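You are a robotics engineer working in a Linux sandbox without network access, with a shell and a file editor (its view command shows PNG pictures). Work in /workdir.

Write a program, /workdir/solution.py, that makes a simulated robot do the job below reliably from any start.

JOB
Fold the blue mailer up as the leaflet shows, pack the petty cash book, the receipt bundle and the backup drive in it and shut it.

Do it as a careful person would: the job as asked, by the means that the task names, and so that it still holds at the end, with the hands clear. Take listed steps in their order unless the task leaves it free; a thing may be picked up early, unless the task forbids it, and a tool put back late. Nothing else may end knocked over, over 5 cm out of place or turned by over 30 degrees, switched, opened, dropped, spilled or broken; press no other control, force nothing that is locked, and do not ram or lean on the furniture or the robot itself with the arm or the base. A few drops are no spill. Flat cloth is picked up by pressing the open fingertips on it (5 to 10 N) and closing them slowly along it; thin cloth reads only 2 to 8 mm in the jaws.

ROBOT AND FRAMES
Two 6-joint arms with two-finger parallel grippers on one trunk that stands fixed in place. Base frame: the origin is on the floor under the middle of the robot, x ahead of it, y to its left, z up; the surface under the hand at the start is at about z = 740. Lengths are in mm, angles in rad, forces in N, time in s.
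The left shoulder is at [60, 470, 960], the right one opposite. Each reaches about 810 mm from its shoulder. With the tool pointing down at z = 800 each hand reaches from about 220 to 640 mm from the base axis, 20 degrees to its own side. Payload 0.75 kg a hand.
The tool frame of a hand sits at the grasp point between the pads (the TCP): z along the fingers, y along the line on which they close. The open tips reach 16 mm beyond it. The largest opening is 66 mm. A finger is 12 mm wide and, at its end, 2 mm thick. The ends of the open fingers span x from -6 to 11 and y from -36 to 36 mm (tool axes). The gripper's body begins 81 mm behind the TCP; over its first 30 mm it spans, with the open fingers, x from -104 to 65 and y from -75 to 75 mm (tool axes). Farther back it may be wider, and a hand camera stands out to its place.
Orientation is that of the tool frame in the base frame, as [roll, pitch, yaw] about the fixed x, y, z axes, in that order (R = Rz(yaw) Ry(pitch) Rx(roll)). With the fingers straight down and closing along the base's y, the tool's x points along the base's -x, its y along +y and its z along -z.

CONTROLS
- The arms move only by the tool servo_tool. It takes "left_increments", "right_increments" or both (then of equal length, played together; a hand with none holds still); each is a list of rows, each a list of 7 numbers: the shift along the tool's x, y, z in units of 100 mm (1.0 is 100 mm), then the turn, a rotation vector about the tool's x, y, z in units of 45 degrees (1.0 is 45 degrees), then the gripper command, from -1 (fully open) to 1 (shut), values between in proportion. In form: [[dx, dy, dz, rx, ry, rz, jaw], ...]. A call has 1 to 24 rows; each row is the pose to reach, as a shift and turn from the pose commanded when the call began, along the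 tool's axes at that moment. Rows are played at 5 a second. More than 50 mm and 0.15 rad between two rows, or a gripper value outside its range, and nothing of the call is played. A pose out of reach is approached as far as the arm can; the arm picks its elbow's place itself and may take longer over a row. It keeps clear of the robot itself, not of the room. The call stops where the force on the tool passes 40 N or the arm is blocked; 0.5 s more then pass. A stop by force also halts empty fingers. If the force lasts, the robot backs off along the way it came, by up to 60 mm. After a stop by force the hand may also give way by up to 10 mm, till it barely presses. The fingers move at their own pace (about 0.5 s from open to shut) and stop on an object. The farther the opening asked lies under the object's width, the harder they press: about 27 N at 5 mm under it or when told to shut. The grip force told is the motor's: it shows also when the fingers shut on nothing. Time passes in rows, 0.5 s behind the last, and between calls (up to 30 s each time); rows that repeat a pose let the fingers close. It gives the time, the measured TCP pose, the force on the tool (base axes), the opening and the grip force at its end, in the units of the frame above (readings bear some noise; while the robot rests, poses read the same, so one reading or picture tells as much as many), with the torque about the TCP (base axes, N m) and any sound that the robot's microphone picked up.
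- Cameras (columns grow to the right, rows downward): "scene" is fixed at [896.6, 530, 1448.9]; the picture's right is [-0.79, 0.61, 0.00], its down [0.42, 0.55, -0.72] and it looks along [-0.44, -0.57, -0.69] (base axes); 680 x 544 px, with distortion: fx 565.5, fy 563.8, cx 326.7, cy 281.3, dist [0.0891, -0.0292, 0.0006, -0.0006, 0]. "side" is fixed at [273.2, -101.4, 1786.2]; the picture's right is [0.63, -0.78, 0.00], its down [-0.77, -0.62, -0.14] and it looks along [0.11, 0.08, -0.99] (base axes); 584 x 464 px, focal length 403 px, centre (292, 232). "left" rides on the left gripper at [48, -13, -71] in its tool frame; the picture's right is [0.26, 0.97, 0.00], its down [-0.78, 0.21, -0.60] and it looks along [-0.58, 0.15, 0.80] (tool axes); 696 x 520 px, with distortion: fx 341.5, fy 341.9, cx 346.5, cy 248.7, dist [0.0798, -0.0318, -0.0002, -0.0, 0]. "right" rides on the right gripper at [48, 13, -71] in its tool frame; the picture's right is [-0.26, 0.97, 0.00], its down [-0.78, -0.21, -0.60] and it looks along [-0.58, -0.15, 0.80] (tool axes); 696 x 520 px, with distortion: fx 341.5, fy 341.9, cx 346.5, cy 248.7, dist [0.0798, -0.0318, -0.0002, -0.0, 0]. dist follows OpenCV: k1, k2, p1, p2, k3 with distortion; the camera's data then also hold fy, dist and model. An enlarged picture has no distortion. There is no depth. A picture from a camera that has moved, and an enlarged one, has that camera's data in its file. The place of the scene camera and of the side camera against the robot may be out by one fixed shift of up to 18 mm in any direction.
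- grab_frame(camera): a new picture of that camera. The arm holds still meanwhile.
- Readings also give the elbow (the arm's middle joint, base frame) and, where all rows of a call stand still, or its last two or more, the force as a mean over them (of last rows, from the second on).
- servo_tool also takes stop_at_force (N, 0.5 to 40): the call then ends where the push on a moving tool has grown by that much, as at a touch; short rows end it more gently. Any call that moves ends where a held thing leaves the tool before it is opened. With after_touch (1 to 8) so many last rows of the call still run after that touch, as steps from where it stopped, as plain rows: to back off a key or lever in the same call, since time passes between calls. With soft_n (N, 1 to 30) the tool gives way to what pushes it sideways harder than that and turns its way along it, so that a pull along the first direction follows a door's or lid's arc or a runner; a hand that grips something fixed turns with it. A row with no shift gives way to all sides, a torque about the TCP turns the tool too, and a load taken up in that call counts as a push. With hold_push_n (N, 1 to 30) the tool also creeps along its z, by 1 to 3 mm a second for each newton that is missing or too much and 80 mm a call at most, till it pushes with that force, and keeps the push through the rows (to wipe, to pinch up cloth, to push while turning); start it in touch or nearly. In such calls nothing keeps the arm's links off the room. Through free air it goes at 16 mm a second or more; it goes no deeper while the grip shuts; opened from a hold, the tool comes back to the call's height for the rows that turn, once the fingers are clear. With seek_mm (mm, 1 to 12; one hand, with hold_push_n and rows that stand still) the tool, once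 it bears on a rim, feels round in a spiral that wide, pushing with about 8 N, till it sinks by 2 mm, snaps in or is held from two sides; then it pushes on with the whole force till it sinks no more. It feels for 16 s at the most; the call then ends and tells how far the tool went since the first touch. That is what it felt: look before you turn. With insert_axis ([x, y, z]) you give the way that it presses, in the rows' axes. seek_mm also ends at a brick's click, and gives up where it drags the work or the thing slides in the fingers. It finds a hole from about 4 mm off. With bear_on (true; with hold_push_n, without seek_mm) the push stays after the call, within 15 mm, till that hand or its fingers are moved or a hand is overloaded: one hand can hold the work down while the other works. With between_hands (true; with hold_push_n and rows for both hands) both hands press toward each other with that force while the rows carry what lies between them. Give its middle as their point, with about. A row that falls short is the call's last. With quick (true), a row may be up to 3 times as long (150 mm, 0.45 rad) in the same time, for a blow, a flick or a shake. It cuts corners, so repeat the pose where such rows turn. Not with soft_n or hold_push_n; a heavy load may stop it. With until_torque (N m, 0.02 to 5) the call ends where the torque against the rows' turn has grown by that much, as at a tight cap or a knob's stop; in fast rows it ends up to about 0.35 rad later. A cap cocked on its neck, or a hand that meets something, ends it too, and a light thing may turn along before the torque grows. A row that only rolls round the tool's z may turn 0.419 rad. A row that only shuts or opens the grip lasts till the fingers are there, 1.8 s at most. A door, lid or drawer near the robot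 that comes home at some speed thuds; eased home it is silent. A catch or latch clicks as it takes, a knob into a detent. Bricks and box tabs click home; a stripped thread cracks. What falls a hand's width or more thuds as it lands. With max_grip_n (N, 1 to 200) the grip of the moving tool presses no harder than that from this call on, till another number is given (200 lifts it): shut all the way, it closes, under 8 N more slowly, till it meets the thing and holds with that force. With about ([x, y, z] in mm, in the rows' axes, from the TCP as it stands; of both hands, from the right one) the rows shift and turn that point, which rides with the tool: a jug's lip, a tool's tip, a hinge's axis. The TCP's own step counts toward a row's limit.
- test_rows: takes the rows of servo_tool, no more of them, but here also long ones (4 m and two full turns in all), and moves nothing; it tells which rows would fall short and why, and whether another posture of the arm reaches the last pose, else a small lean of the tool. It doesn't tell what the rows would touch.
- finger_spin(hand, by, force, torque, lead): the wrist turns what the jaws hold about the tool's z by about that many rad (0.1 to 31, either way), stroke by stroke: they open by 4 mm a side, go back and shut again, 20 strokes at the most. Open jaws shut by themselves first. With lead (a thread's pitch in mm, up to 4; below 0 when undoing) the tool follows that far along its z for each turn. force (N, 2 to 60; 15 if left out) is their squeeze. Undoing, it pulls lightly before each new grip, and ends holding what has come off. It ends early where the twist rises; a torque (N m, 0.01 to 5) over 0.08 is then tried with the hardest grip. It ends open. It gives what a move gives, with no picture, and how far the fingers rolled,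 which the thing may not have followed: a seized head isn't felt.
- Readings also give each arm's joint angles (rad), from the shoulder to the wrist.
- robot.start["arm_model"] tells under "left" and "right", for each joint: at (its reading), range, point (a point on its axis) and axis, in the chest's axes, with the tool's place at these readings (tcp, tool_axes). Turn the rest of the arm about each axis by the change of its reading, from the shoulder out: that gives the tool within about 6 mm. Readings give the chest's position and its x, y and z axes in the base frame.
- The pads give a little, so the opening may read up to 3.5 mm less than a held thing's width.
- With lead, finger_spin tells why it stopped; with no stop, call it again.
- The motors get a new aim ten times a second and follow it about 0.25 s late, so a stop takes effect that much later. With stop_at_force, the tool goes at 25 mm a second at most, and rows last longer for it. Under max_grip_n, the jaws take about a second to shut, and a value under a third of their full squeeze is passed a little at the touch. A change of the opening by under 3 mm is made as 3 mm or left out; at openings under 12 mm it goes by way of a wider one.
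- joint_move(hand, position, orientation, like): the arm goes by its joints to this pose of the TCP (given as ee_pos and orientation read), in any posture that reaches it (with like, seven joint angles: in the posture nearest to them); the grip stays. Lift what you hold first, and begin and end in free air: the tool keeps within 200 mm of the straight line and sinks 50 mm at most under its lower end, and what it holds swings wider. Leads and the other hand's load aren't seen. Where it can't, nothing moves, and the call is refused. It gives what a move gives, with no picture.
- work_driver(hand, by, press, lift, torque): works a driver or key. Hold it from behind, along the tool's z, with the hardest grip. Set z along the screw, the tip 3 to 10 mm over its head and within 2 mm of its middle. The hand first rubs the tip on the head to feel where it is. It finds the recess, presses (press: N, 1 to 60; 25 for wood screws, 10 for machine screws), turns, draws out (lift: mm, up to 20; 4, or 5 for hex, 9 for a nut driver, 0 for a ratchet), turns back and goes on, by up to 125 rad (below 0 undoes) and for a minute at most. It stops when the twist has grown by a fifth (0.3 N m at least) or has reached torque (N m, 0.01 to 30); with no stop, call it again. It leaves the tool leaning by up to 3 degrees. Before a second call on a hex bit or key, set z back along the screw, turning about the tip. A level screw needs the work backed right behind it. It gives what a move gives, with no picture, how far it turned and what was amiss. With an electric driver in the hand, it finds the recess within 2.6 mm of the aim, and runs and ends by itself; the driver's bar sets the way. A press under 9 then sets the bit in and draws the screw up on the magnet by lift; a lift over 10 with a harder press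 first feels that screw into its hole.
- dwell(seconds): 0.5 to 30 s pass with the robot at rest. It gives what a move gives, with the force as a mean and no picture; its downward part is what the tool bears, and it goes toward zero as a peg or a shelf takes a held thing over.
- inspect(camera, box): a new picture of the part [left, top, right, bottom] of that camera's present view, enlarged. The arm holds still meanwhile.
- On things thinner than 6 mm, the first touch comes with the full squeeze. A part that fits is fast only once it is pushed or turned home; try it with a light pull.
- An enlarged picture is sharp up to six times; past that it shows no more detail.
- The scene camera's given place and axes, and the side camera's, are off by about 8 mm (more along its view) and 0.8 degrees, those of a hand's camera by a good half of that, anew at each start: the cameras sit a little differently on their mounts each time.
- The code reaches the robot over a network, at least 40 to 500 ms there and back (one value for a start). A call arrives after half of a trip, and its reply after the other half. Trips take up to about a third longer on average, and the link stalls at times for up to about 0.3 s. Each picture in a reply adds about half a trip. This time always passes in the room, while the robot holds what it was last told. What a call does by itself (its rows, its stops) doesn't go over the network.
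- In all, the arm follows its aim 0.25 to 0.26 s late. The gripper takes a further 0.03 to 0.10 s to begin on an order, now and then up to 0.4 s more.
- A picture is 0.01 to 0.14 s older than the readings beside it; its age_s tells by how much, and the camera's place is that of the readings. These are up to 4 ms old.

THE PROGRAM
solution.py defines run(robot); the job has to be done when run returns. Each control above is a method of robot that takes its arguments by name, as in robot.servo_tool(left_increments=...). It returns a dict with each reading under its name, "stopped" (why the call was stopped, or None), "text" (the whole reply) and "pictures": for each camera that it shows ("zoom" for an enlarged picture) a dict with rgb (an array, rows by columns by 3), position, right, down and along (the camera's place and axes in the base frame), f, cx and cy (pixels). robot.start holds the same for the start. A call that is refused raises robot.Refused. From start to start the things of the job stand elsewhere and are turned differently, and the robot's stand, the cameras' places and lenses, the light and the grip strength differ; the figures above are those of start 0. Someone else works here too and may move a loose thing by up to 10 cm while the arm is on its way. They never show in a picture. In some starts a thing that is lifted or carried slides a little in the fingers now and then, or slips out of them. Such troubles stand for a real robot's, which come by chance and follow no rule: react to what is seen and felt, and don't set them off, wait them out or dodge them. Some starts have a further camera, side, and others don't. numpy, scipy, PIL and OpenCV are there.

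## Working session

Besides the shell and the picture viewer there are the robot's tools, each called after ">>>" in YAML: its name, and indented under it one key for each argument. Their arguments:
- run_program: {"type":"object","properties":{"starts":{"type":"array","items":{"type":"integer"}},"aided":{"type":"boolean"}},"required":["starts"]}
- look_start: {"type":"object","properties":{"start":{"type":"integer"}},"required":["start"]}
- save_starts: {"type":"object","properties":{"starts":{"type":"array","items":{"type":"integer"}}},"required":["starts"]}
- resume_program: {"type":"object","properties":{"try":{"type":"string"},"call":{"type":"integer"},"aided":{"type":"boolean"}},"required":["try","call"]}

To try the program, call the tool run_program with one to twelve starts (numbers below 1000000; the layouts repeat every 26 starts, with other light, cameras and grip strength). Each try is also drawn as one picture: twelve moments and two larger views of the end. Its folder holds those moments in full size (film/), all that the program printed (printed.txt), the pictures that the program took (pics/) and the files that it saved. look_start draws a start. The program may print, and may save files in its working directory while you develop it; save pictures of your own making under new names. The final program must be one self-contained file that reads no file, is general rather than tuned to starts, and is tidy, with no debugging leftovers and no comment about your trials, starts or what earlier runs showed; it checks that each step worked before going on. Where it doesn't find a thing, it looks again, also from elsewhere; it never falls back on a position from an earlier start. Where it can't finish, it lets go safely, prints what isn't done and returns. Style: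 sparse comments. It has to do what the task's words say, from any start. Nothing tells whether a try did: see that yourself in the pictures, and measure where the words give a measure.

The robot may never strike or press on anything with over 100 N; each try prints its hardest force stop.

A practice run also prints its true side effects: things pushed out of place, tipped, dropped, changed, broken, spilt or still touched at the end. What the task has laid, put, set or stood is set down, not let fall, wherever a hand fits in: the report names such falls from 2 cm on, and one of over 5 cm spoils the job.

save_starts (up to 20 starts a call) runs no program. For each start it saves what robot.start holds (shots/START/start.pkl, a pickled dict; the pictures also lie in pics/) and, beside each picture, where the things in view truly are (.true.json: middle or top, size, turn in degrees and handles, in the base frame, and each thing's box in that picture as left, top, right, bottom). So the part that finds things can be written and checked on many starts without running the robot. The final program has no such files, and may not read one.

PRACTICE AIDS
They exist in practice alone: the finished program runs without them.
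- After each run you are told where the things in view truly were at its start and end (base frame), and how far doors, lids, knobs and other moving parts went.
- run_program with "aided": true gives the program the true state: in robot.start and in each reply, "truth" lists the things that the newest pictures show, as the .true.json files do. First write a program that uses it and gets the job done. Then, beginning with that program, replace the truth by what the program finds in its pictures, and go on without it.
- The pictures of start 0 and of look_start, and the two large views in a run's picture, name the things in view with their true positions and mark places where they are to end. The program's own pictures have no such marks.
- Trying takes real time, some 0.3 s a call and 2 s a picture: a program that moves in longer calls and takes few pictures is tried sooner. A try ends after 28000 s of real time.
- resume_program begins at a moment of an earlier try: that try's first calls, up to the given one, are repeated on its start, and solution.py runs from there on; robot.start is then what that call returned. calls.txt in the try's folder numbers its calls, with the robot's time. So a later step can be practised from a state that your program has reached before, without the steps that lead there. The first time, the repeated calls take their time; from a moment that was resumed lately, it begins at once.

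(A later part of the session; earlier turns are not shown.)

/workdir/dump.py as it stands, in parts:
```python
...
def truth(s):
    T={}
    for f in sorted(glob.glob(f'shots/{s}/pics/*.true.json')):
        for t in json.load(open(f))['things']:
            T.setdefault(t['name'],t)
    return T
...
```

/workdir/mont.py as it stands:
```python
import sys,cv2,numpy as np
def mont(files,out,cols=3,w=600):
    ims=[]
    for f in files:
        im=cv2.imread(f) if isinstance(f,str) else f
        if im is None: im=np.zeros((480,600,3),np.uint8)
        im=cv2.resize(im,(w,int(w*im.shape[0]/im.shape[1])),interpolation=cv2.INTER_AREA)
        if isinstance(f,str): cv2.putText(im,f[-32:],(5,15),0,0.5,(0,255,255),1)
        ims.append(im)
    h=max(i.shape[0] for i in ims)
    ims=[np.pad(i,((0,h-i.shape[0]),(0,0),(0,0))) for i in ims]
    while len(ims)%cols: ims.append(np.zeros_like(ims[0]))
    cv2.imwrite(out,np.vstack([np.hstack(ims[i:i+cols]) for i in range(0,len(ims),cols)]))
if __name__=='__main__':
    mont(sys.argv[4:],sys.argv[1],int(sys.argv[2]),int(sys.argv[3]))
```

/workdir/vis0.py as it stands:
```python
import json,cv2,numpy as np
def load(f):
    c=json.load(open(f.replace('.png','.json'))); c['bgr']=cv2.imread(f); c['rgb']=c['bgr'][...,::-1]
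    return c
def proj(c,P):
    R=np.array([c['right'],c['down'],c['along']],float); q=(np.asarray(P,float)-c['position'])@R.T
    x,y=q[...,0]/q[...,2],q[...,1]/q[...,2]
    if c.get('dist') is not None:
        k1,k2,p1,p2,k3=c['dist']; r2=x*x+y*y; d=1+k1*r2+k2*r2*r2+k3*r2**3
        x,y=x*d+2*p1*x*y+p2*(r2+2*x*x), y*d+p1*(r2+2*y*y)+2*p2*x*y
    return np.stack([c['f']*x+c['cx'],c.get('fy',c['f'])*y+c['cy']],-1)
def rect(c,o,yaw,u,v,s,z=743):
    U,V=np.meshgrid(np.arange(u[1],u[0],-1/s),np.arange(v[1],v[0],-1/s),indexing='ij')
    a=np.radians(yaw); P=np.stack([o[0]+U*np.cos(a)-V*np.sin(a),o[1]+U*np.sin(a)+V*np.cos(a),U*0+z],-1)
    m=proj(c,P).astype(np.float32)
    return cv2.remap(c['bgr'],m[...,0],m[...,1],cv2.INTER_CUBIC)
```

```bash
cd /workdir; python3 - <<'E'
from vis0 import *
import os
from mont import mont
ims=[]
for s in range(20):
    f=f'shots/{s}/pics/000_side.png'
    if os.path.exists(f):
        c=load(f); print(s,c['position'],c['bgr'].shape,c['f'],end=' | ')
        ims.append(rect(c,(0,0),0,(0,1000),(-650,650),0.37))
        cv2.putText(ims[-1],str(s),(5,20),0,0.7,(0,255,255),2)
    c=load(f'shots/{s}/pics/000_scene.png'); print(s,c['position'],c['bgr'].shape,c['f'])
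mont(ims[:12],'tmp/a.png',4,480)
E
```

```text
0 [273.2, -101.4, 1786.2] (464, 584, 3) 402.8 | 0 [896.6, 530.0, 1448.9] (544, 680, 3) 565.5
1 [236.9, -258.8, 1768.8] (464, 584, 3) 506.8 | 1 [344.8, -753.8, 1388.1] (544, 680, 3) 572.4
2 [271.6, -323.5, 1811.8] (464, 584, 3) 473.4 | 2 [1009.1, -493.4, 1442.3] (544, 680, 3) 513.6
3 [223.6, 34.2, 1782.4] (464, 584, 3) 427.4 | 3 [359.0, -833.4, 1339.9] (544, 680, 3) 592.3
4 [203.5, -202.5, 1825.7] (464, 584, 3) 554.3 | 4 [140.7, 674.1, 1458.6] (544, 680, 3) 653.2
5 [289.4, -302.4, 1700.6] (464, 584, 3) 462.0 | 5 [237.8, 1055.9, 1487.3] (544, 680, 3) 743.2
6 [136.7, -473.4, 2063.0] (464, 584, 3) 637.4 | 6 [783.9, -504.4, 1555.1] (544, 680, 3) 567.5
7 [293.0, -216.0, 1813.7] (464, 584, 3) 498.5 | 7 [349.5, -805.0, 1380.3] (544, 680, 3) 573.5
8 [42.6, -360.7, 2059.0] (464, 584, 3) 637.4 | 8 [276.4, -786.3, 1403.1] (544, 680, 3) 566.4
9 [283.9, -395.2, 1773.4] (464, 584, 3) 491.5 | 9 [922.6, -245.5, 1645.0] (544, 680, 3) 481.2
10 [28.2, -314.2, 2113.3] (464, 584, 3) 637.4 | 10 [23.6, 294.6, 1647.7] (544, 680, 3) 616.0
11 [243.1, -68.4, 1812.5] (464, 584, 3) 360.4 | 11 [-335.4, -773.5, 2220.7] (544, 680, 3) 743.2
12 [93.3, -242.8, 1791.8] (464, 584, 3) 500.5 | 12 [261.7, -831.5, 1438.8] (544, 680, 3) 646.6
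13 [60.9, -33.7, 1768.9] (464, 584, 3) 475.7 | 13 [1112.8, -321.0, 1432.6] (544, 680, 3) 553.7
14 [-42.4, 45.9, 2127.4] (464, 584, 3) 637.4 | 14 [210.6, -572.4, 1678.8] (544, 680, 3) 573.3
15 [318.8, -285.1, 1805.6] (464, 584, 3) 504.5 | 15 [361.7, -778.4, 1449.1] (544, 680, 3) 581.6
16 [279.8, -363.7, 1802.6] (464, 584, 3) 486.7 | 16 [278.5, 641.3, 1388.3] (544, 680, 3) 658.4
17 [272.4, -231.2, 2165.0] (464, 584, 3) 637.4 | 17 [45.4, -464.3, 1660.4] (544, 680, 3) 590.0
18 [320.3, -163.5, 1798.2] (464, 584, 3) 509.7 | 18 [-236.7, -866.1, 2150.9] (544, 680, 3) 743.2
19 [159.0, -90.5, 1783.4] (464, 584, 3) 530.7 | 19 [252.1, -717.7, 1375.3] (544, 680, 3) 621.4
```

View /workdir/tmp/a.png

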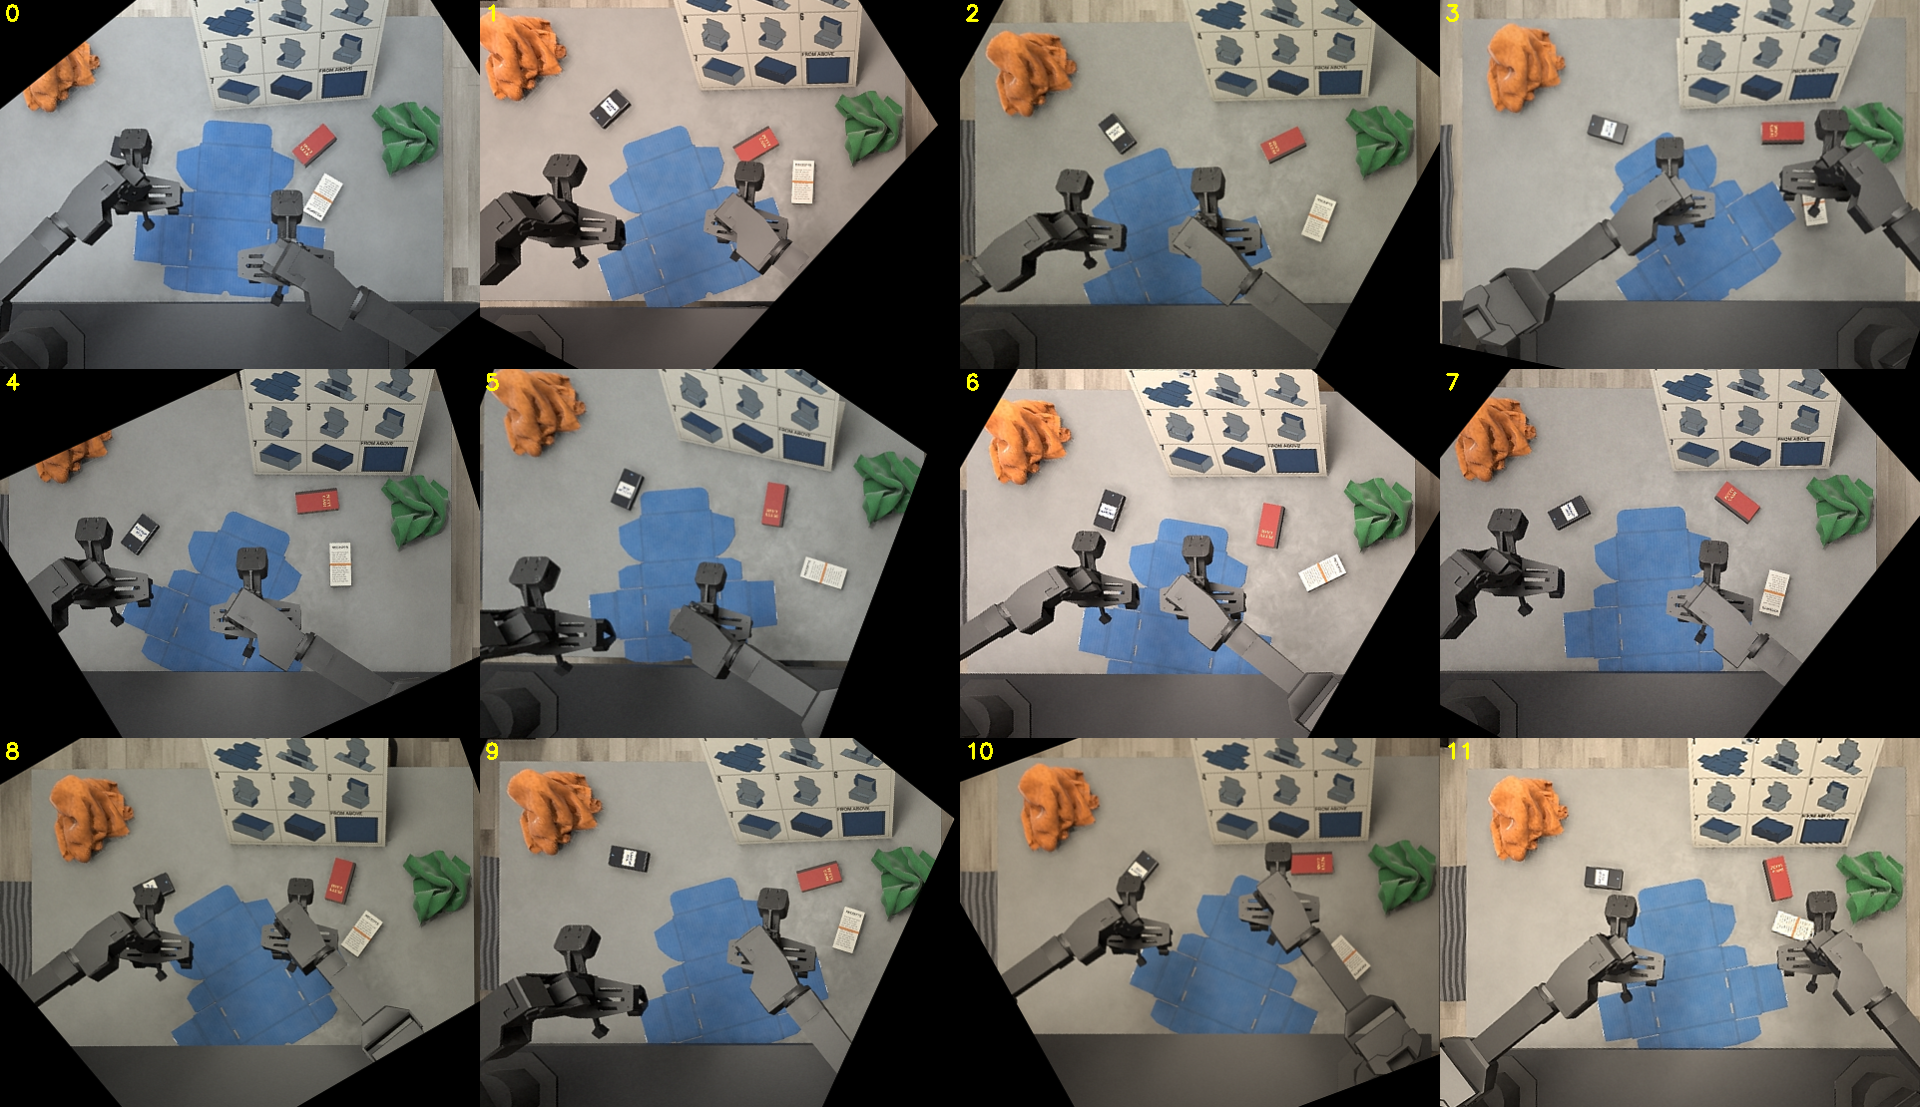

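```bash
cd /workdir; mkdir -p src; cat > src/a_core.py <<'E'
"""Folds a roll-end mailer with two arms, packs three things into it and shuts it."""
import cv2
import numpy as np
from scipy.optimize import least_squares
from scipy.spatial.transform import Rotation

HANDS = ('left', 'right')
SIDE = {'left': 1, 'right': -1}
HAND = {1: 'left', -1: 'right'}
X, Y, Z = np.eye(3)


class Failed(Exception):
    pass


def vec(*a):
    return np.array(a, float)


def unit(v):
    return np.asarray(v, float) / np.linalg.norm(v)


def cosd(a):
    return np.cos(np.radians(a))


def sind(a):
    return np.sin(np.radians(a))


def wrap(a, period=360.0):
    return (a + period / 2) % period - period / 2


def rot(w):
    return cv2.Rodrigues(np.asarray(w, float))[0]


def turn(axis, degrees):
    return rot(np.asarray(axis, float) * np.radians(degrees))


def rotvec(R):
    return Rotation.from_matrix(R).as_rotvec()


def frame(R=None, p=(0, 0, 0)):
    T = np.eye(4)
    if R is not None:
        T[:3, :3] = R
    T[:3, 3] = p
    return T


def inv(T):
    return frame(T[:3, :3].T, -T[:3, :3].T @ T[:3, 3])


def apply(T, P):
    return np.asarray(P, float) @ T[:3, :3].T + T[:3, 3]


def nudge(x):
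    """Small rigid motion from a shift in mm and a rotation vector in degrees."""
    return frame(rot(np.radians(x[3:6])), x[:3])


def blend(A, B, t):
    return frame(A[:3, :3] @ rot(t * rotvec(A[:3, :3].T @ B[:3, :3])), A[:3, 3] + t * (B[:3, 3] - A[:3, 3]))


# ---------------------------------------------------------------- arm kinematics

UPPER, FORE, WRIST = np.hypot(59.55, 300), 300.0, 199.8
BEND = np.arctan2(59.55, 300)
FLANGE = np.array([[0, 0, 1.0], [0, 1, 0], [-1, 0, 0]])
Q_LOW = vec(-3.054, -1.815, 0.035, -3.054, -1.832, -3.054)
Q_HIGH = vec(3.054, 1.221, 3.106, 3.054, 2.199, 3.054)


def joint_signs(s):
    return vec(-s, 1, 1, -s, 1, -s)


def links(s, q):
    """Frames of the six joints and of the tool, for joint angles in right-handed signs."""
    T = frame(rot(Z * q[0]), (60, 470 * s, 960))
    out = [T]
    for axis, angle, shift in ((Y, q[1], (0, 0, 0)), (Y, q[2] - np.pi / 2, (59.55, 0, 300)), (X, q[3], (200, 0, 0)),
                               (Y, q[4], (100, 0, 0)), (X, q[5], (0, 0, 0))):
        T = T @ frame(rot(axis * angle), shift)
        out.append(T)
    return out + [T @ frame(FLANGE, (WRIST, 0, 0))]


def solve_arm(s, T, near=None):
    """Joint angles for a tool pose (nearest to `near`), or None where the arm is too short."""
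    w = T[:3, 3] - WRIST * T[:3, 2] - vec(60, 470 * s, 960)
    r, d = np.hypot(w[0], w[1]), np.linalg.norm(w)
    if d > UPPER + FORE - 1 or d < 80:
        return None
    shoulder = np.pi / 2 - np.arctan2(w[2], r) - np.arccos((UPPER ** 2 + d * d - FORE ** 2) / (2 * UPPER * d)) - BEND
    elbow = np.pi - np.arccos((UPPER ** 2 + FORE ** 2 - d * d) / (2 * UPPER * FORE)) + BEND
    waist = np.arctan2(w[1], w[0])
    M = (rot(Z * waist) @ rot(Y * (shoulder + elbow - np.pi / 2))).T @ T[:3, :3] @ FLANGE.T
    options = []
    for k in (1, -1):
        options.append(vec(waist, shoulder, elbow, np.arctan2(k * M[1, 0], -k * M[2, 0]),
                           k * np.arccos(np.clip(M[0, 0], -1, 1)), np.arctan2(k * M[0, 1], k * M[0, 2])))
    if near is None:
        return options[0]
    for q in options:
        q[3::2] = near[3::2] + wrap(q[3::2] - near[3::2], 2 * np.pi)
    return min(options, key=lambda q: np.abs(q - near).sum())


def in_range(q, margin=0.03):
    return q is not None and bool(np.all(q > Q_LOW + margin) and np.all(q < Q_HIGH - margin))
E
cat > src/b_box.py <<'E'


# ---------------------------------------------------------------- the mailer

TABLE, CARD = 740.0, 2.8
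HALF_U, HALF_V, HEIGHT, LID = 66.5, 108.3, 68.8, 130.2


def arc(centre, radius, a0, a1, n=5):
    return [(centre[0] + radius * cosd(a), centre[1] + radius * sind(a)) for a in np.linspace(a0, a1, n)]


def mirrored(half):
    return half + [(u, -v) for u, v in half[::-1] if v]


def build_panels():
    """name: (parent, point on the crease, crease axis, outline) on the flat blank; u runs to the lid, v to the left."""
    panels = {
        'floor': (None, None, None, mirrored([(66.5, 108.3), (-66.5, 108.3)])),
        'front': ('floor', (-66.5, 0), Y, mirrored([(-66.5, 105.3), (-135.2, 105.3)] + arc((-135.2, 0), 10.5, 90, 0))),
        'back': ('floor', (66.5, 0), -Y, mirrored([(135.3, 105.3), (66.5, 105.3)])),
        'lid': ('back', (135.3, 0), -Y, mirrored([(265.5, 97.3), (135.3, 97.3)])),
        'tuck': ('lid', (265.5, 0), -Y, mirrored(arc((308.5, 74), 18.5, 0, 90) + [(265.5, 92.5)])),
    }
    ear = [(133.5, 105.3), (130.8, 143), (118, 167.5), (73, 167.5), (70, 164.5), (70, 105.3)]
    wing = [(258.5, 97.3), (236, 157.5), (192.5, 157.5), (177, 149), (163.5, 139), (150.5, 126.5), (141.3, 112.5),
            (138, 97.3)]
    for s, k in ((1, 'L'), (-1, 'R')):
        for name, parent, crease, outline in (
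                ('earB', 'back', 105, ear), ('earF', 'front', 105, [(-u, v) for u, v in ear]), ('wing', 'lid', 97, wing),
                ('outer', 'floor', 108.3, [(67.7, 108.3), (67.7, 177.5), (-67.7, 177.5), (-67.7, 108.3)]),
                ('top', 'outer' + k, 177.3, [(63.6, 177.5), (63.6, 184.2), (-63.6, 184.2), (-63.6, 177.5)]),
                ('inner', 'top' + k, 184.2, [(63.6, 184.2), (60.7, 251.5), (-60.7, 251.5), (-63.6, 184.2)])):
            panels[name + k] = (parent, (0, s * crease), s * X, [(u, s * v) for u, v in outline])
    for name, (parent, point, axis, outline) in panels.items():
        outline = np.array(outline, float)
        if cv2.contourArea(outline.astype(np.float32), True) < 0:
            outline = outline[::-1]
        panels[name] = (parent, None if point is None else vec(*point, 0), axis, outline)
    return panels


PANELS = build_panels()
CREASES = [name for name in PANELS if name != 'floor']


def panel_frames(pose, angles):
    """Where each panel's flat coordinates lie in the base frame; z = 0 is the middle of the card."""
    out = {'floor': pose}
    for name in CREASES:
        parent, point, axis, _ = PANELS[name]
        R = turn(axis, angles.get(name, 0.0))
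        out[name] = out[parent] @ frame(R, point - R @ point)
    return out


def on_table(x, y, yaw):
    return frame(turn(Z, yaw), (x, y, TABLE + CARD / 2))


def inside(outline, P):
    a, b = outline, np.roll(outline, -1, 0)
    u, v = P[:, :1], P[:, 1:2]
    spans = (a[:, 1] > v) != (b[:, 1] > v)
    cross = a[:, 0] + (v - a[:, 1]) * (b[:, 0] - a[:, 0]) / np.where(b[:, 1] == a[:, 1], 1, b[:, 1] - a[:, 1])
    return (spans & (u < cross)).sum(1) % 2 == 1


def rim_samples(outline, step):
    """Points along an outline, with their outward normals."""
    points, normals = [], []
    for a, b in zip(outline, np.roll(outline, -1, 0)):
        length = np.linalg.norm(b - a)
        n = max(1, int(round(length / step)))
        points += [a + (b - a) * (i + 0.5) / n for i in range(n)]
        normals += [vec(b[1] - a[1], a[0] - b[0]) / length] * n
    return np.pad(points, ((0, 0), (0, 1))), np.pad(normals, ((0, 0), (0, 1)))


def on_blank(P):
    return np.any([inside(p[3], P) for p in PANELS.values()], 0)


def blank_rim():
    points, normals = map(np.vstack, zip(*[rim_samples(p[3], 5) for p in PANELS.values()]))
    free = ~on_blank(points + 2 * normals) & ~on_blank(points + 5 * normals)
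    return points[free], normals[free]


RIM, RIM_NORMALS = blank_rim()
E
cat > src/c_view.py <<'E'


# ---------------------------------------------------------------- pictures

class View:
    """A picture with its lens; `pose` is the camera's frame (right, down, along) in the base frame."""

    def __init__(self, picture):
        self.rgb = np.asarray(picture['rgb']).astype(np.float32)
        axes = np.array([picture['right'], picture['down'], picture['along']], float).T
        self.pose = frame(Rotation.from_matrix(axes).as_matrix(), picture['position'])
        self.focal = vec(picture['f'], picture.get('fy') or picture['f'])
        self.centre = vec(picture['cx'], picture['cy']) - 0.5
        self.dist = np.zeros(5) if picture.get('dist') is None else np.array(picture['dist'], float)
        self.size = vec(*self.rgb.shape[1::-1])
        self.blue = self.rgb[..., 2] - self.rgb[..., 0]
        self.hidden = np.zeros(self.rgb.shape[:2], np.float32)

    def project(self, P, pose=None):
        q = apply(inv(self.pose if pose is None else pose), P)
        depth = np.maximum(q[..., 2], 1e-3)
        x, y = np.clip(q[..., 0] / depth, -4, 4), np.clip(q[..., 1] / depth, -4, 4)
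        k1, k2, p1, p2, k3 = self.dist
        r2 = np.minimum(x * x + y * y, 2.0)
        d = 1 + r2 * (k1 + r2 * (k2 + r2 * k3))
        return np.stack([x * d + 2 * p1 * x * y + p2 * (r2 + 2 * x * x),
                         y * d + p1 * (r2 + 2 * y * y) + 2 * p2 * x * y], -1) * self.focal + self.centre

    def rays(self, pixels):
        K = np.array([[self.focal[0], 0, self.centre[0]], [0, self.focal[1], self.centre[1]], [0, 0, 1]])
        xy = cv2.undistortPoints(np.asarray(pixels, float).reshape(-1, 1, 2), K, self.dist)[:, 0]
        return np.c_[xy, np.ones(len(xy))] @ self.pose[:3, :3].T

    def on_plane(self, pixels, z):
        d = self.rays(pixels)
        return self.pose[:3, 3] + d * ((z - self.pose[2, 3]) / d[:, 2:])

    def shows(self, pixels, margin=2):
        return np.all((pixels > margin) & (pixels < self.size - 1 - margin), -1)


def sample(image, pixels):
    m = np.asarray(pixels, np.float32)
    m = m[:, None] if m.ndim == 2 else m
    out = cv2.remap(image, m[..., 0], m[..., 1], cv2.INTER_LINEAR, borderMode=cv2.BORDER_REPLICATE)
    return out[:, 0] if np.ndim(pixels) == 2 else out


def screen_normals(view, P, along, out):
    """Pixels of edge points, and the unit normals of the edges in the picture on the side of `out`."""
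    px = view.project(P)
    t = view.project(P + along) - px
    n = np.c_[t[:, 1], -t[:, 0]] / (np.linalg.norm(t, axis=1, keepdims=True) + 1e-9)
    return px, n * np.sign(np.sum(n * (view.project(P + out) - px), 1, keepdims=True) + 1e-12)


def peaks(score, steps):
    """Place of each row's largest value, between the samples."""
    i = np.clip(score.argmax(1), 1, score.shape[1] - 2)
    rows = np.arange(len(score))
    a, b, c = score[rows, i - 1], score[rows, i], score[rows, i + 1]
    return steps[i] + np.clip(0.5 * (a - c) / np.minimum(a - 2 * b + c, -1e-6), -1, 1) * (steps[1] - steps[0]), i


def rim_edges(view, pose, reach):
    """Finds the flat blank's rim near where `pose` puts it: rim indices, pixels found, their normals."""
    P = apply(pose, RIM + Z * CARD / 2)
    out = RIM_NORMALS @ pose[:3, :3].T
    px, n = screen_normals(view, P, np.cross(Z, out), out)
    steps = np.arange(-reach, reach + 0.1, 0.5)
    line = px[:, None] + n[:, None] * steps[None, :, None]
    drop = sample(view.blue, line - n[:, None]) - sample(view.blue, line + n[:, None])
    offset, i = peaks(drop * (1 - 0.4 * np.abs(steps) / reach), steps)
    found = px + n * offset[:, None]
    near, far = sample(view.rgb, found - 3 * n), sample(view.rgb, found + 5 * n)
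    good = (view.shows(found, 6) & (drop[np.arange(len(i)), i] > 14) & (np.abs(offset) < reach - 0.6)
            & (near[:, 2] > 1.35 * near[:, 0] + 10) & (near[:, 2] > 70) & (far[:, 0] > 0.5 * near[:, 2])
            & (far[:, 2] < 1.25 * far[:, 0]) & (sample(view.hidden, found) < 0.1))
    return np.flatnonzero(good), found[good], n[good]
E
cat > dev.py <<'E'
import glob,json,pickle,os,sys
import numpy as np
for f in sorted(glob.glob('/workdir/src/[a-y]_*.py')): exec(compile(open(f).read(),f,'exec'))
np.set_printoptions(suppress=True,linewidth=200,precision=2)
from mont import mont
POSES={int(k):v for k,v in json.load(open('/workdir/poses.json')).items()}
def pic(f):
    c=json.load(open(f.replace('.png','.json'))); c['rgb']=cv2.imread(f)[...,::-1]; return c
def rundir(n): return glob.glob(f'/workdir/runs/{int(n):03d}_*')[0]
def bgr(v): return np.ascontiguousarray(v.rgb[...,::-1].astype(np.uint8))
def drawbox(im,v,pose,ang,sc=1,col=(0,255,255)):
    F=panel_frames(pose,ang)
    for n,p in PANELS.items():
        o=p[3]; o=np.vstack([np.linspace(a,b,6) for a,b in zip(o,np.roll(o,-1,0))])
        P=apply(F[n],np.c_[o,np.full(len(o),0)])
        if (apply(inv(v.pose),P)[:,2]<10).any(): continue
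        px=(v.project(P)+0.5)*sc-0.5
        cv2.polylines(im,[(px*8).astype(np.int32)],True,col,1,cv2.LINE_AA,3)
    return im
def fitcam(v,pose,reaches=(30,20,12,6,3,3)):
    for r in reaches:
        i,f,n=rim_edges(v,pose,r)
        if len(i)<15: return None
        P=apply(pose,RIM[i]+Z*CARD/2); T0=v.pose
        s=least_squares(lambda x:np.r_[np.sum((v.project(P,T0@nudge(x))-f)*n,1),x[:3]*0.02,x[3:]*0.05],np.zeros(6),loss='cauchy',f_scale=max(0.5,r/5))
        v.pose=T0@nudge(s.x)
    return i,s.fun[:-6],s
E
python3 - <<'E'
from dev import *
L=pickle.load(open('runs/003_start0/log.pkl','rb'))
for l in L[::5]:
    r=l[2]
    if 'left_ee_pos' not in r: continue
    for h in HANDS:
        s=SIDE[h]; q=np.delete(r[h+'_joint angles'],2)*joint_signs(s)
        T=frame(Rotation.from_euler('xyz',r[h+'_orientation']).as_matrix(),r[h+'_ee_pos'])
        F=links(s,q)[-1]
        print(h,F[:3,3]-T[:3,3],np.degrees(rotvec(F[:3,:3]@T[:3,:3].T)),(solve_arm(s,T,q)-q)*1000)
pose=on_table(*POSES[0])
ims=[]
for f in sorted(glob.glob('runs/003_start0/pics/*.png')):
    v=View(pic(f)); T0=v.pose.copy(); r=fitcam(v,pose)
    if r is None: print(f,'none'); continue
    print(f[-14:],len(r[0]),np.median(np.abs(r[1])).round(2),v.pose[:3,3]-T0[:3,3],np.degrees(rotvec(v.pose[:3,:3]@T0[:3,:3].T)))
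    if 'zoom' in f:
        pass
E
pip list 2>/dev/null | head -40
```

```text
left [-0.27 -0.21 -0.03] [-0.07  0.04 -0.08] [ 0.16  0.45 -0.8   1.33  0.79 -1.35]
right [ 0.09 -0.21 -0.33] [-0.07  0.11  0.02] [ 0.67 -1.5   0.43  0.11 -1.21  0.97]
left [ 0.15  0.15 -0.9 ] [ 0.07  0.05 -0.09] [-0.45  0.14 -3.35  0.12  1.73 -2.02]
right [ 0.15 -0.21 -0.38] [-0.    0.    0.07] [ 0.78 -0.22 -1.05  0.07  1.22  1.98]
left [0.28 0.12 0.1 ] [ 0.08  0.03 -0.01] [-0.45 -0.88  2.21  0.32 -2.51 -1.61]
right [-0.05 -0.27 -0.26] [-0.06  0.13  0.07] [ 0.71 -1.14  0.29 -0.01 -1.66  1.93]
s/000_left.png 141 0.11 [ 9.31  7.48 -0.33] [-1.98  2.04 -0.56]
/000_right.png 200 0.06 [-6.86  1.24  3.93] [ 2.27  1.6  -0.23]
/000_scene.png 376 0.06 [-10.27   8.45  -2.07] [-0.19 -0.34  0.28]
s/000_side.png 279 0.06 [-11.42 -11.4  -17.02] [ 0.75 -0.05 -0.05]
s/003_zoom.png 389 0.1 [ -9.59  -6.75 -16.83] [ 0.5   0.04 -0.06]
s/005_zoom.png 121 0.19 [ -8.32   4.09 -15.95] [-0.06  0.07  0.04]
s/006_zoom.png 122 0.1 [ 4.59 13.56 -6.04] [-0.54  0.93 -0.35]
s/007_zoom.png 76 0.07 [ 17.84 -33.45 -29.87] [ 2.06  1.62 -0.23]
s/008_zoom.png 114 0.11 [-13.97  -6.45 -16.43] [ 0.48 -0.2  -0.11]
s/009_zoom.png 82 0.18 [  2.09 -86.93 -17.11] [ 4.95  0.7  -0.02]
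s/010_side.png 373 0.05 [ -9.76 -11.07 -16.45] [ 0.73  0.04 -0.05]
/011_scene.png 377 0.07 [-10.33   8.37  -2.08] [-0.19 -0.34  0.28]
s/013_left.png 221 0.09 [10.12  7.49  0.73] [-1.22  2.1  -1.37]
s/016_left.png 222 0.11 [10.02  7.31 -0.37] [-1.33  1.89 -1.64]
s/018_left.png 158 0.13 [9.86 7.18 0.74] [-1.77  2.1  -0.75]
s/020_left.png 144 0.12 [9.68 5.97 2.4 ] [-0.6   2.27 -0.11]
s/023_left.png 77 0.07 [9.9  4.81 1.7 ] [-0.38  1.93  0.4 ]
s/025_left.png 115 0.1 [7.93 2.85 1.25] [-0.64  2.27 -0.08]
s/028_left.png 108 0.07 [ 4.74 -3.3  -2.26] [-0.11  2.09  0.26]
s/031_left.png 32 0.13 [-1.92  2.98 -6.12] [0.18 1.78 0.31]
/032_scene.png 343 0.06 [-10.55   8.4   -1.85] [-0.18 -0.36  0.28]
```

```bash
cd /workdir; python3 - <<'E'
from dev import *
ims=[]
for s in range(20):
    r=pickle.load(open(f'shots/{s}/start.pkl','rb'))
    o=''
    for h in HANDS:
        T=frame(Rotation.from_euler('xyz',r[h+'_orientation']).as_matrix(),r[h+'_ee_pos'])
        v=View(r['pictures'][h]); M=inv(T)@v.pose
        o+=f"{h} {M[:3,3].round(0)} {M[:3,2].round(2)} {M[:3,0].round(2)} f{v.focal[0]} {v.size} ee{T[:3,3].round(0)} |"
    print(s,o)
    ims.append(f'shots/{s}/pics/000_left.png')
mont(ims[:12],'tmp/a.png',4,450)
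E
```

```text
0 left [ 48. -12. -71.] [-0.58  0.15  0.8 ] [0.26 0.97 0.  ] f341.5 [696. 520.] ee[392. 146. 978.] |right [ 48.  12. -71.] [-0.58 -0.15  0.8 ] [-0.26  0.97 -0.  ] f341.5 [696. 520.] ee[ 267. -114. 1073.] |
1 left [ 47. -12. -71.] [-0.58  0.15  0.8 ] [0.26 0.97 0.  ] f341.5 [696. 520.] ee[ 324.  143. 1058.] |right [ 48.  12. -71.] [-0.58 -0.15  0.8 ] [-0.26  0.97  0.  ] f341.5 [696. 520.] ee[ 333. -118.  980.] |
2 left [ 49. -12. -71.] [-0.58  0.15  0.8 ] [0.26 0.97 0.  ] f341.5 [696. 520.] ee[335. 115. 994.] |right [ 48.  13. -70.] [-0.58 -0.15  0.8 ] [-0.26  0.97  0.  ] f341.5 [696. 520.] ee[ 315. -162. 1067.] |
3 left [ 47. -12. -71.] [-0.58  0.15  0.8 ] [0.26 0.97 0.  ] f341.5 [696. 520.] ee[ 352.   41. 1021.] |right [ 48.  12. -71.] [-0.58 -0.15  0.8 ] [-0.26  0.97  0.  ] f341.5 [696. 520.] ee[ 401. -234. 1010.] |
4 left [ 49. -13. -71.] [-0.58  0.15  0.8 ] [ 0.26  0.97 -0.  ] f341.5 [696. 520.] ee[ 325.  142. 1050.] |right [ 47.  13. -71.] [-0.57 -0.15  0.8 ] [-0.26  0.97  0.  ] f341.5 [696. 520.] ee[ 266. -116. 1066.] |
5 left [ 48. -12. -71.] [-0.58  0.15  0.8 ] [ 0.25  0.97 -0.  ] f341.5 [696. 520.] ee[ 262.  126. 1074.] |right [ 48.  12. -71.] [-0.58 -0.15  0.8 ] [-0.26  0.97 -0.  ] f341.5 [696. 520.] ee[280. -74. 947.] |
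6 left [ 48. -14. -71.] [-0.58  0.15  0.8 ] [ 0.26  0.97 -0.  ] f341.5 [696. 520.] ee[345.  81. 982.] |right [ 48.  13. -71.] [-0.58 -0.15  0.8 ] [-0.26  0.97 -0.  ] f341.5 [696. 520.] ee[ 309. -173. 1064.] |
7 left [ 49. -12. -71.] [-0.58  0.15  0.8 ] [0.26 0.97 0.  ] f341.5 [696. 520.] ee[ 370.  197. 1035.] |right [ 47.  12. -71.] [-0.58 -0.15  0.8 ] [-0.26  0.97  0.  ] f341.5 [696. 520.] ee[ 326. -138. 1022.] |
8 left [ 49. -13. -71.] [-0.58  0.15  0.8 ] [0.26 0.97 0.  ] f341.5 [696. 520.] ee[347.  69. 983.] |right [ 48.  13. -70.] [-0.58 -0.15  0.8 ] [-0.25  0.97 -0.  ] f341.5 [696. 520.] ee[ 355. -220. 1000.] |
9 left [ 47. -13. -71.] [-0.58  0.15  0.8 ] [0.25 0.97 0.  ] f341.5 [696. 520.] ee[ 285.   56. 1068.] |right [ 48.  13. -71.] [-0.58 -0.15  0.8 ] [-0.26  0.97 -0.  ] f341.5 [696. 520.] ee[ 357. -218. 1016.] |
10 left [ 48. -12. -71.] [-0.58  0.15  0.8 ] [0.26 0.97 0.  ] f341.5 [696. 520.] ee[349.  60. 975.] |right [ 48.  13. -71.] [-0.58 -0.15  0.8 ] [-0.25  0.97  0.  ] f341.5 [696. 520.] ee[ 369. -251. 1073.] |
11 left [ 47. -13. -71.] [-0.58  0.15  0.8 ] [ 0.25  0.97 -0.  ] f341.5 [696. 520.] ee[ 342.   93. 1041.] |right [ 49.  13. -71.] [-0.58 -0.15  0.8 ] [-0.26  0.97 -0.  ] f341.5 [696. 520.] ee[ 361. -261. 1002.] |
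12 left [ 48. -13. -71.] [-0.58  0.15  0.8 ] [0.26 0.97 0.  ] f341.5 [696. 520.] ee[ 282.   69. 1063.] |right [ 48.  13. -70.] [-0.58 -0.15  0.8 ] [-0.26  0.97  0.  ] f341.5 [696. 520.] ee[ 323. -145. 1065.] |
13 left [ 48. -14. -71.] [-0.58  0.15  0.8 ] [0.26 0.97 0.  ] f341.5 [696. 520.] ee[289.  -7. 945.] |right [ 48.  13. -71.] [-0.58 -0.15  0.8 ] [-0.26  0.97 -0.  ] f341.5 [696. 520.] ee[ 428. -380. 1051.] |
14 left [ 49. -13. -71.] [-0.58  0.15  0.8 ] [ 0.25  0.97 -0.  ] f341.5 [696. 520.] ee[341.  94. 972.] |right [ 48.  13. -71.] [-0.58 -0.15  0.8 ] [-0.26  0.97 -0.  ] f341.5 [696. 520.] ee[ 432. -271. 1003.] |
15 left [ 47. -13. -71.] [-0.58  0.15  0.8 ] [ 0.26  0.97 -0.  ] f341.5 [696. 520.] ee[328. 135. 997.] |right [ 49.  13. -71.] [-0.58 -0.15  0.8 ] [-0.26  0.97 -0.  ] f341.5 [696. 520.] ee[ 365. -203. 1002.] |
16 left [ 48. -13. -71.] [-0.58  0.15  0.8 ] [ 0.26  0.97 -0.  ] f341.5 [696. 520.] ee[ 288.   38. 1052.] |right [ 46.  13. -68.] [-0.58 -0.15  0.8 ] [-0.26  0.97 -0.  ] f341.5 [696. 520.] ee[ 390. -388.  994.] |
17 left [ 47. -13. -71.] [-0.58  0.15  0.8 ] [ 0.26  0.97 -0.  ] f341.5 [696. 520.] ee[392. 146. 973.] |right [ 48.  12. -71.] [-0.58 -0.15  0.8 ] [-0.25  0.97 -0.  ] f341.5 [696. 520.] ee[ 372. -192. 1023.] |
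18 left [ 48. -13. -71.] [-0.58  0.15  0.8 ] [0.26 0.97 0.  ] f341.5 [696. 520.] ee[ 326.  138. 1038.] |right [ 48.  13. -70.] [-0.58 -0.15  0.8 ] [-0.26  0.97  0.  ] f341.5 [696. 520.] ee[ 320. -152. 1019.] |
19 left [ 48. -13. -71.] [-0.58  0.15  0.8 ] [0.26 0.97 0.  ] f341.5 [696. 520.] ee[ 309.  174. 1075.] |right [ 48.  13. -71.] [-0.58 -0.15  0.8 ] [-0.26  0.97  0.  ] f341.5 [696. 520.] ee[ 285.  -54. 1068.] |
```

View /workdir/tmp/a.png

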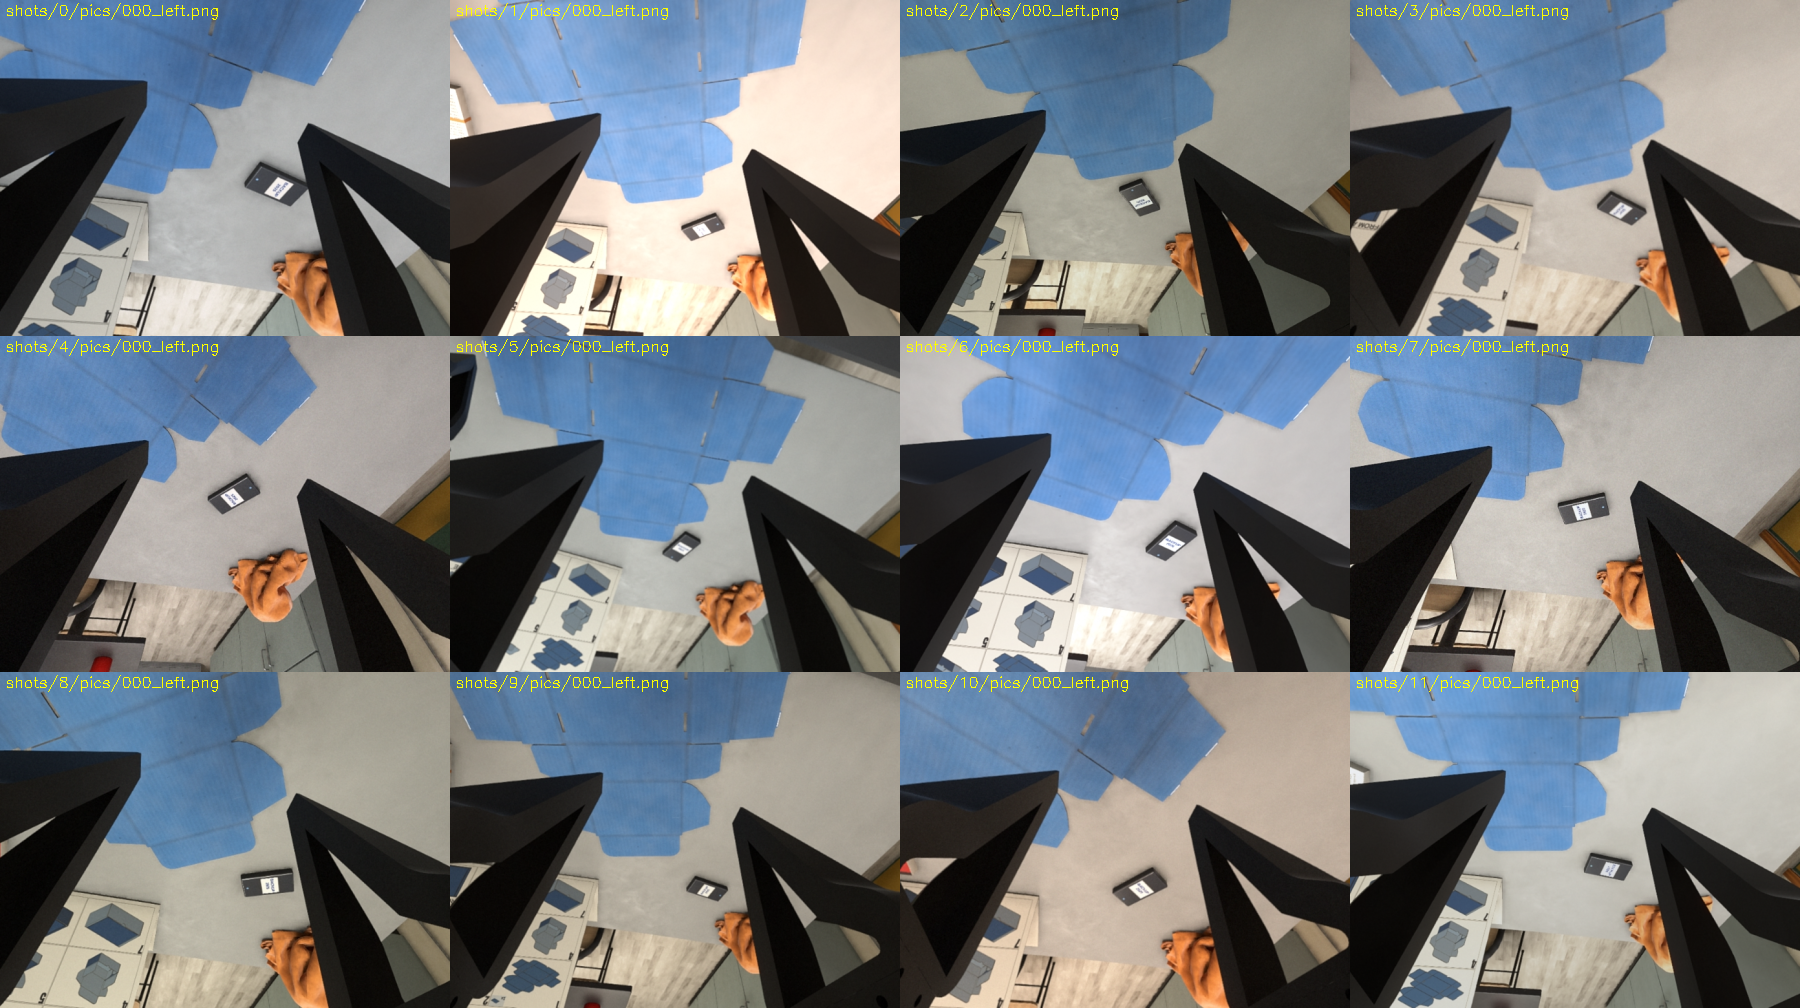

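```bash
cd /workdir; cat > src/e_rig.py <<'E'


# ---------------------------------------------------------------- moving

OPEN, SHUT = -1.0, 1.0
DOWN = np.diag([-1.0, 1, -1])


def jaw_for(width):
    return float(np.clip(1 - width / 33, -1, 1))


class Rig:
    """The two arms. Poses are true tool poses; the arms' errors are taken out on the way to the motors."""

    def __init__(self, robot):
        self.robot = robot
        self.now = robot.start
        self.errors = {h: ArmError(SIDE[h]) for h in HANDS}
        self.aim = {h: self.reading(h) for h in HANDS}
        self.goal = {h: self.pose(h) for h in HANDS}
        self.jaw = {h: OPEN for h in HANDS}

    def reading(self, h):
        return frame(Rotation.from_euler('xyz', self.now[h + '_orientation']).as_matrix(), self.now[h + '_ee_pos'])

    def joints(self, h):
        q = np.delete(self.now[h + '_joint angles'], 2) * joint_signs(SIDE[h])
        exact = solve_arm(SIDE[h], self.reading(h), q)
        return exact if exact is not None and np.abs(exact - q).max() < 0.02 else q

    def pose(self, h):
        return self.errors[h].tool(self.joints(h))

    def force(self, h):
        return np.array(self.now[h + '_force'], float)

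    def width(self, h):
        return self.now[h + '_gripper_width']

    def send(self, paths, **options):
        """Plays motor poses, {hand: [(pose, jaw), ...]}; gives the reason if the robot stopped early."""
        n = max(map(len, paths.values()))
        for i in range(0, n, 24):
            rows = {}
            for h, path in paths.items():
                part = (path + [path[-1]] * (n - len(path)))[i:i + 24]
                steps = [(inv(self.aim[h]) @ T, jaw) for T, jaw in part]
                rows[h + '_increments'] = [[*(D[:3, 3] / 100).tolist(), *(rotvec(D[:3, :3]) / (np.pi / 4)).tolist(), jaw]
                                           for D, jaw in steps]
                self.aim[h], self.jaw[h] = part[-1]
            self.now = self.robot.servo_tool(**rows, **options)
            short = [h for h in paths if h + ' hand out of reach' in self.now['text']]
            for h in paths if self.now['stopped'] else short:
                self.aim[h], self.goal[h] = self.reading(h), self.pose(h)
            if self.now['stopped'] or short:
                return self.now['stopped'] or 'out of reach'
        return None

    def move(self, paths, step=30.0, **options):
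        """Straight pieces through true poses, {hand: [pose or (pose, jaw), ...]}; the hands keep in step."""
        n = max(map(len, paths.values()))
        rows = {h: [] for h in paths}
        state = {h: (self.aim[h], self.jaw[h], self.joints(h)) for h in paths}
        for i in range(n):
            ends, count = {}, 1
            for h, path in paths.items():
                point = path[min(i, len(path) - 1)]
                T, jaw = point if isinstance(point, tuple) else (point, state[h][1])
                ends[h] = (self.errors[h].command(T, state[h][2]), float(jaw))
                D = inv(state[h][0]) @ ends[h][0]
                count = max(count, np.linalg.norm(D[:3, 3]) / step,
                            np.linalg.norm(rotvec(D[:3, :3])) / min(0.13, step / 150))
                self.goal[h] = T
            count = int(np.ceil(count))
            for h, (T, jaw) in ends.items():
                A, before, q = state[h]
                for t in np.arange(1, count + 1) / count:
                    rows[h].append((blend(A, T, t), before + t * (jaw - before)))
                    q = solve_arm(SIDE[h], rows[h][-1][0], q)
                    if not in_range(q, 0.005):
                        raise Failed(f'the {h} arm cannot reach {np.round(rows[h][-1][0][:3, 3])} {q}')
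                state[h] = (T, jaw, q)
        return self.send(rows, **options)

    def go(self, h, *path, **options):
        return self.move({h: list(path)}, **options)

    def look(self, camera):
        return View(self.robot.grab_frame(camera=camera)['pictures'][camera])
E
cat > src/d_err.py <<'E'


class ArmError:
    def __init__(self, s):
        self.s = s

    def tool(self, q):
        return links(self.s, q)[-1]

    def command(self, T, near):
        return T
E
cat > devtail.py <<'E'


import pickle
class Spy:
    def __init__(s,robot):
        s.r=robot; s.start=robot.start; s.Refused=robot.Refused; s.log=[]; s.truth={}; s.tag=''
        s.note('start',{},robot.start)
    def note(s,name,k,r):
        for t in r.get('truth') or []: s.truth[t['name'].replace('blue mailer ','')]=t
        d={a:b for a,b in r.items() if a!='pictures'}
        P={c:{a:(b if a!='rgb' else cv2.imencode('.png',np.ascontiguousarray(b))[1]) for a,b in p.items()} for c,p in r.get('pictures',{}).items()}
        s.log.append((name,k,d,P,s.tag))
    def __getattr__(s,name):
        def f(**k):
            r=getattr(s.r,name)(**k); s.note(name,k,r); return r
        return f
    def save(s): pickle.dump(s.log,open('log.pkl','wb'))
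np.set_printoptions(suppress=True,linewidth=200,precision=1)
def run(robot):
    spy=Spy(robot)
    try: experiment(spy)
    except Exception:
        import traceback; print(traceback.format_exc()[-900:])
    finally: spy.save()
E
cat > mk.sh <<'E'
#!/bin/bash
cat src/[a-y]_*.py "$@" devtail.py > solution.py; python3 -m py_compile solution.py
E
chmod +x mk.sh
cat >> dev.py <<'E'
def loadlog(n):
    L=pickle.load(open(rundir(n)+'/log.pkl','rb'))
    for l in L:
        for p in l[3].values(): p['rgb']=cv2.imdecode(p['rgb'],1)
    return L
def readq(r,h):
    q=np.delete(r[h+'_joint angles'],2)*joint_signs(SIDE[h])
    T=frame(Rotation.from_euler('xyz',r[h+'_orientation']).as_matrix(),r[h+'_ee_pos'])
    e=solve_arm(SIDE[h],T,q)
    return (e if e is not None and np.abs(e-q).max()<0.02 else q),T
E
cat > e2.py <<'E'
def pathok(s,A,B,q):
    for t in np.linspace(0,1,25):
        T=blend(A,B,t); q2=solve_arm(s,T,q)
        if not in_range(q2,0.1) or abs(q2[4])<0.3: return False
        q=q2
    return True
def experiment(robot):
    rig=Rig(robot); rng=np.random.default_rng(1)
    park={h:frame(DOWN,(330,400*SIDE[h],1030)) for h in HANDS}
    rig.move({h:[park[h]] for h in HANDS})
    rig.look('scene'); rig.look('side')
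    c=np.array(robot.truth['blue mailer']['centre'])
    for h in HANDS:
        s=SIDE[h]; mount=frame(None,(48,-13*s,-71)); along=vec(-.58,.15*s,.8)
        n=0
        while n<32:
            p=vec(rng.uniform(300,480),s*rng.uniform(-80,280),rng.uniform(800,980))
            tilt=rng.uniform(0,50); az=rng.uniform(0,360)
            R=turn(vec(cosd(az),sind(az),0),tilt)@turn(Z,rng.uniform(-180,180))@DOWN
            T=frame(R,p); cam=apply(T,mount[:3,3]); d=R@along
            if d[2]>-0.55 or (p-200*R[:,2])[0]<300 or (p-200*R[:,2])[0]>520: continue
            hit=cam+d*(743-cam[2])/d[2]
            if np.hypot(hit[0]-c[0]-70,hit[1]-c[1])>170: continue
            body=apply(T,[[x,y,z] for x in(-110,65) for y in(-75,75) for z in(-80,-140)])
            if body[:,2].min()<790 or body[:,0].min()<215: continue
            if not pathok(s,rig.aim[h],T,rig.joints(h)): continue
            r=rig.go(h,T,step=45)
            if r: print(r)
            rig.look(h); n+=1
        q=rig.joints(h)
        mid=frame(DOWN,(380,150*s,1000))
        robot.joint_move(hand=h,position=park[h][:3,3].tolist(),orientation=[np.pi,0,np.pi]); rig.now=robot.dwell(seconds=0.5); rig.aim[h]=park[h]
E
./mk.sh e2.py
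```

```text
(no output)
```

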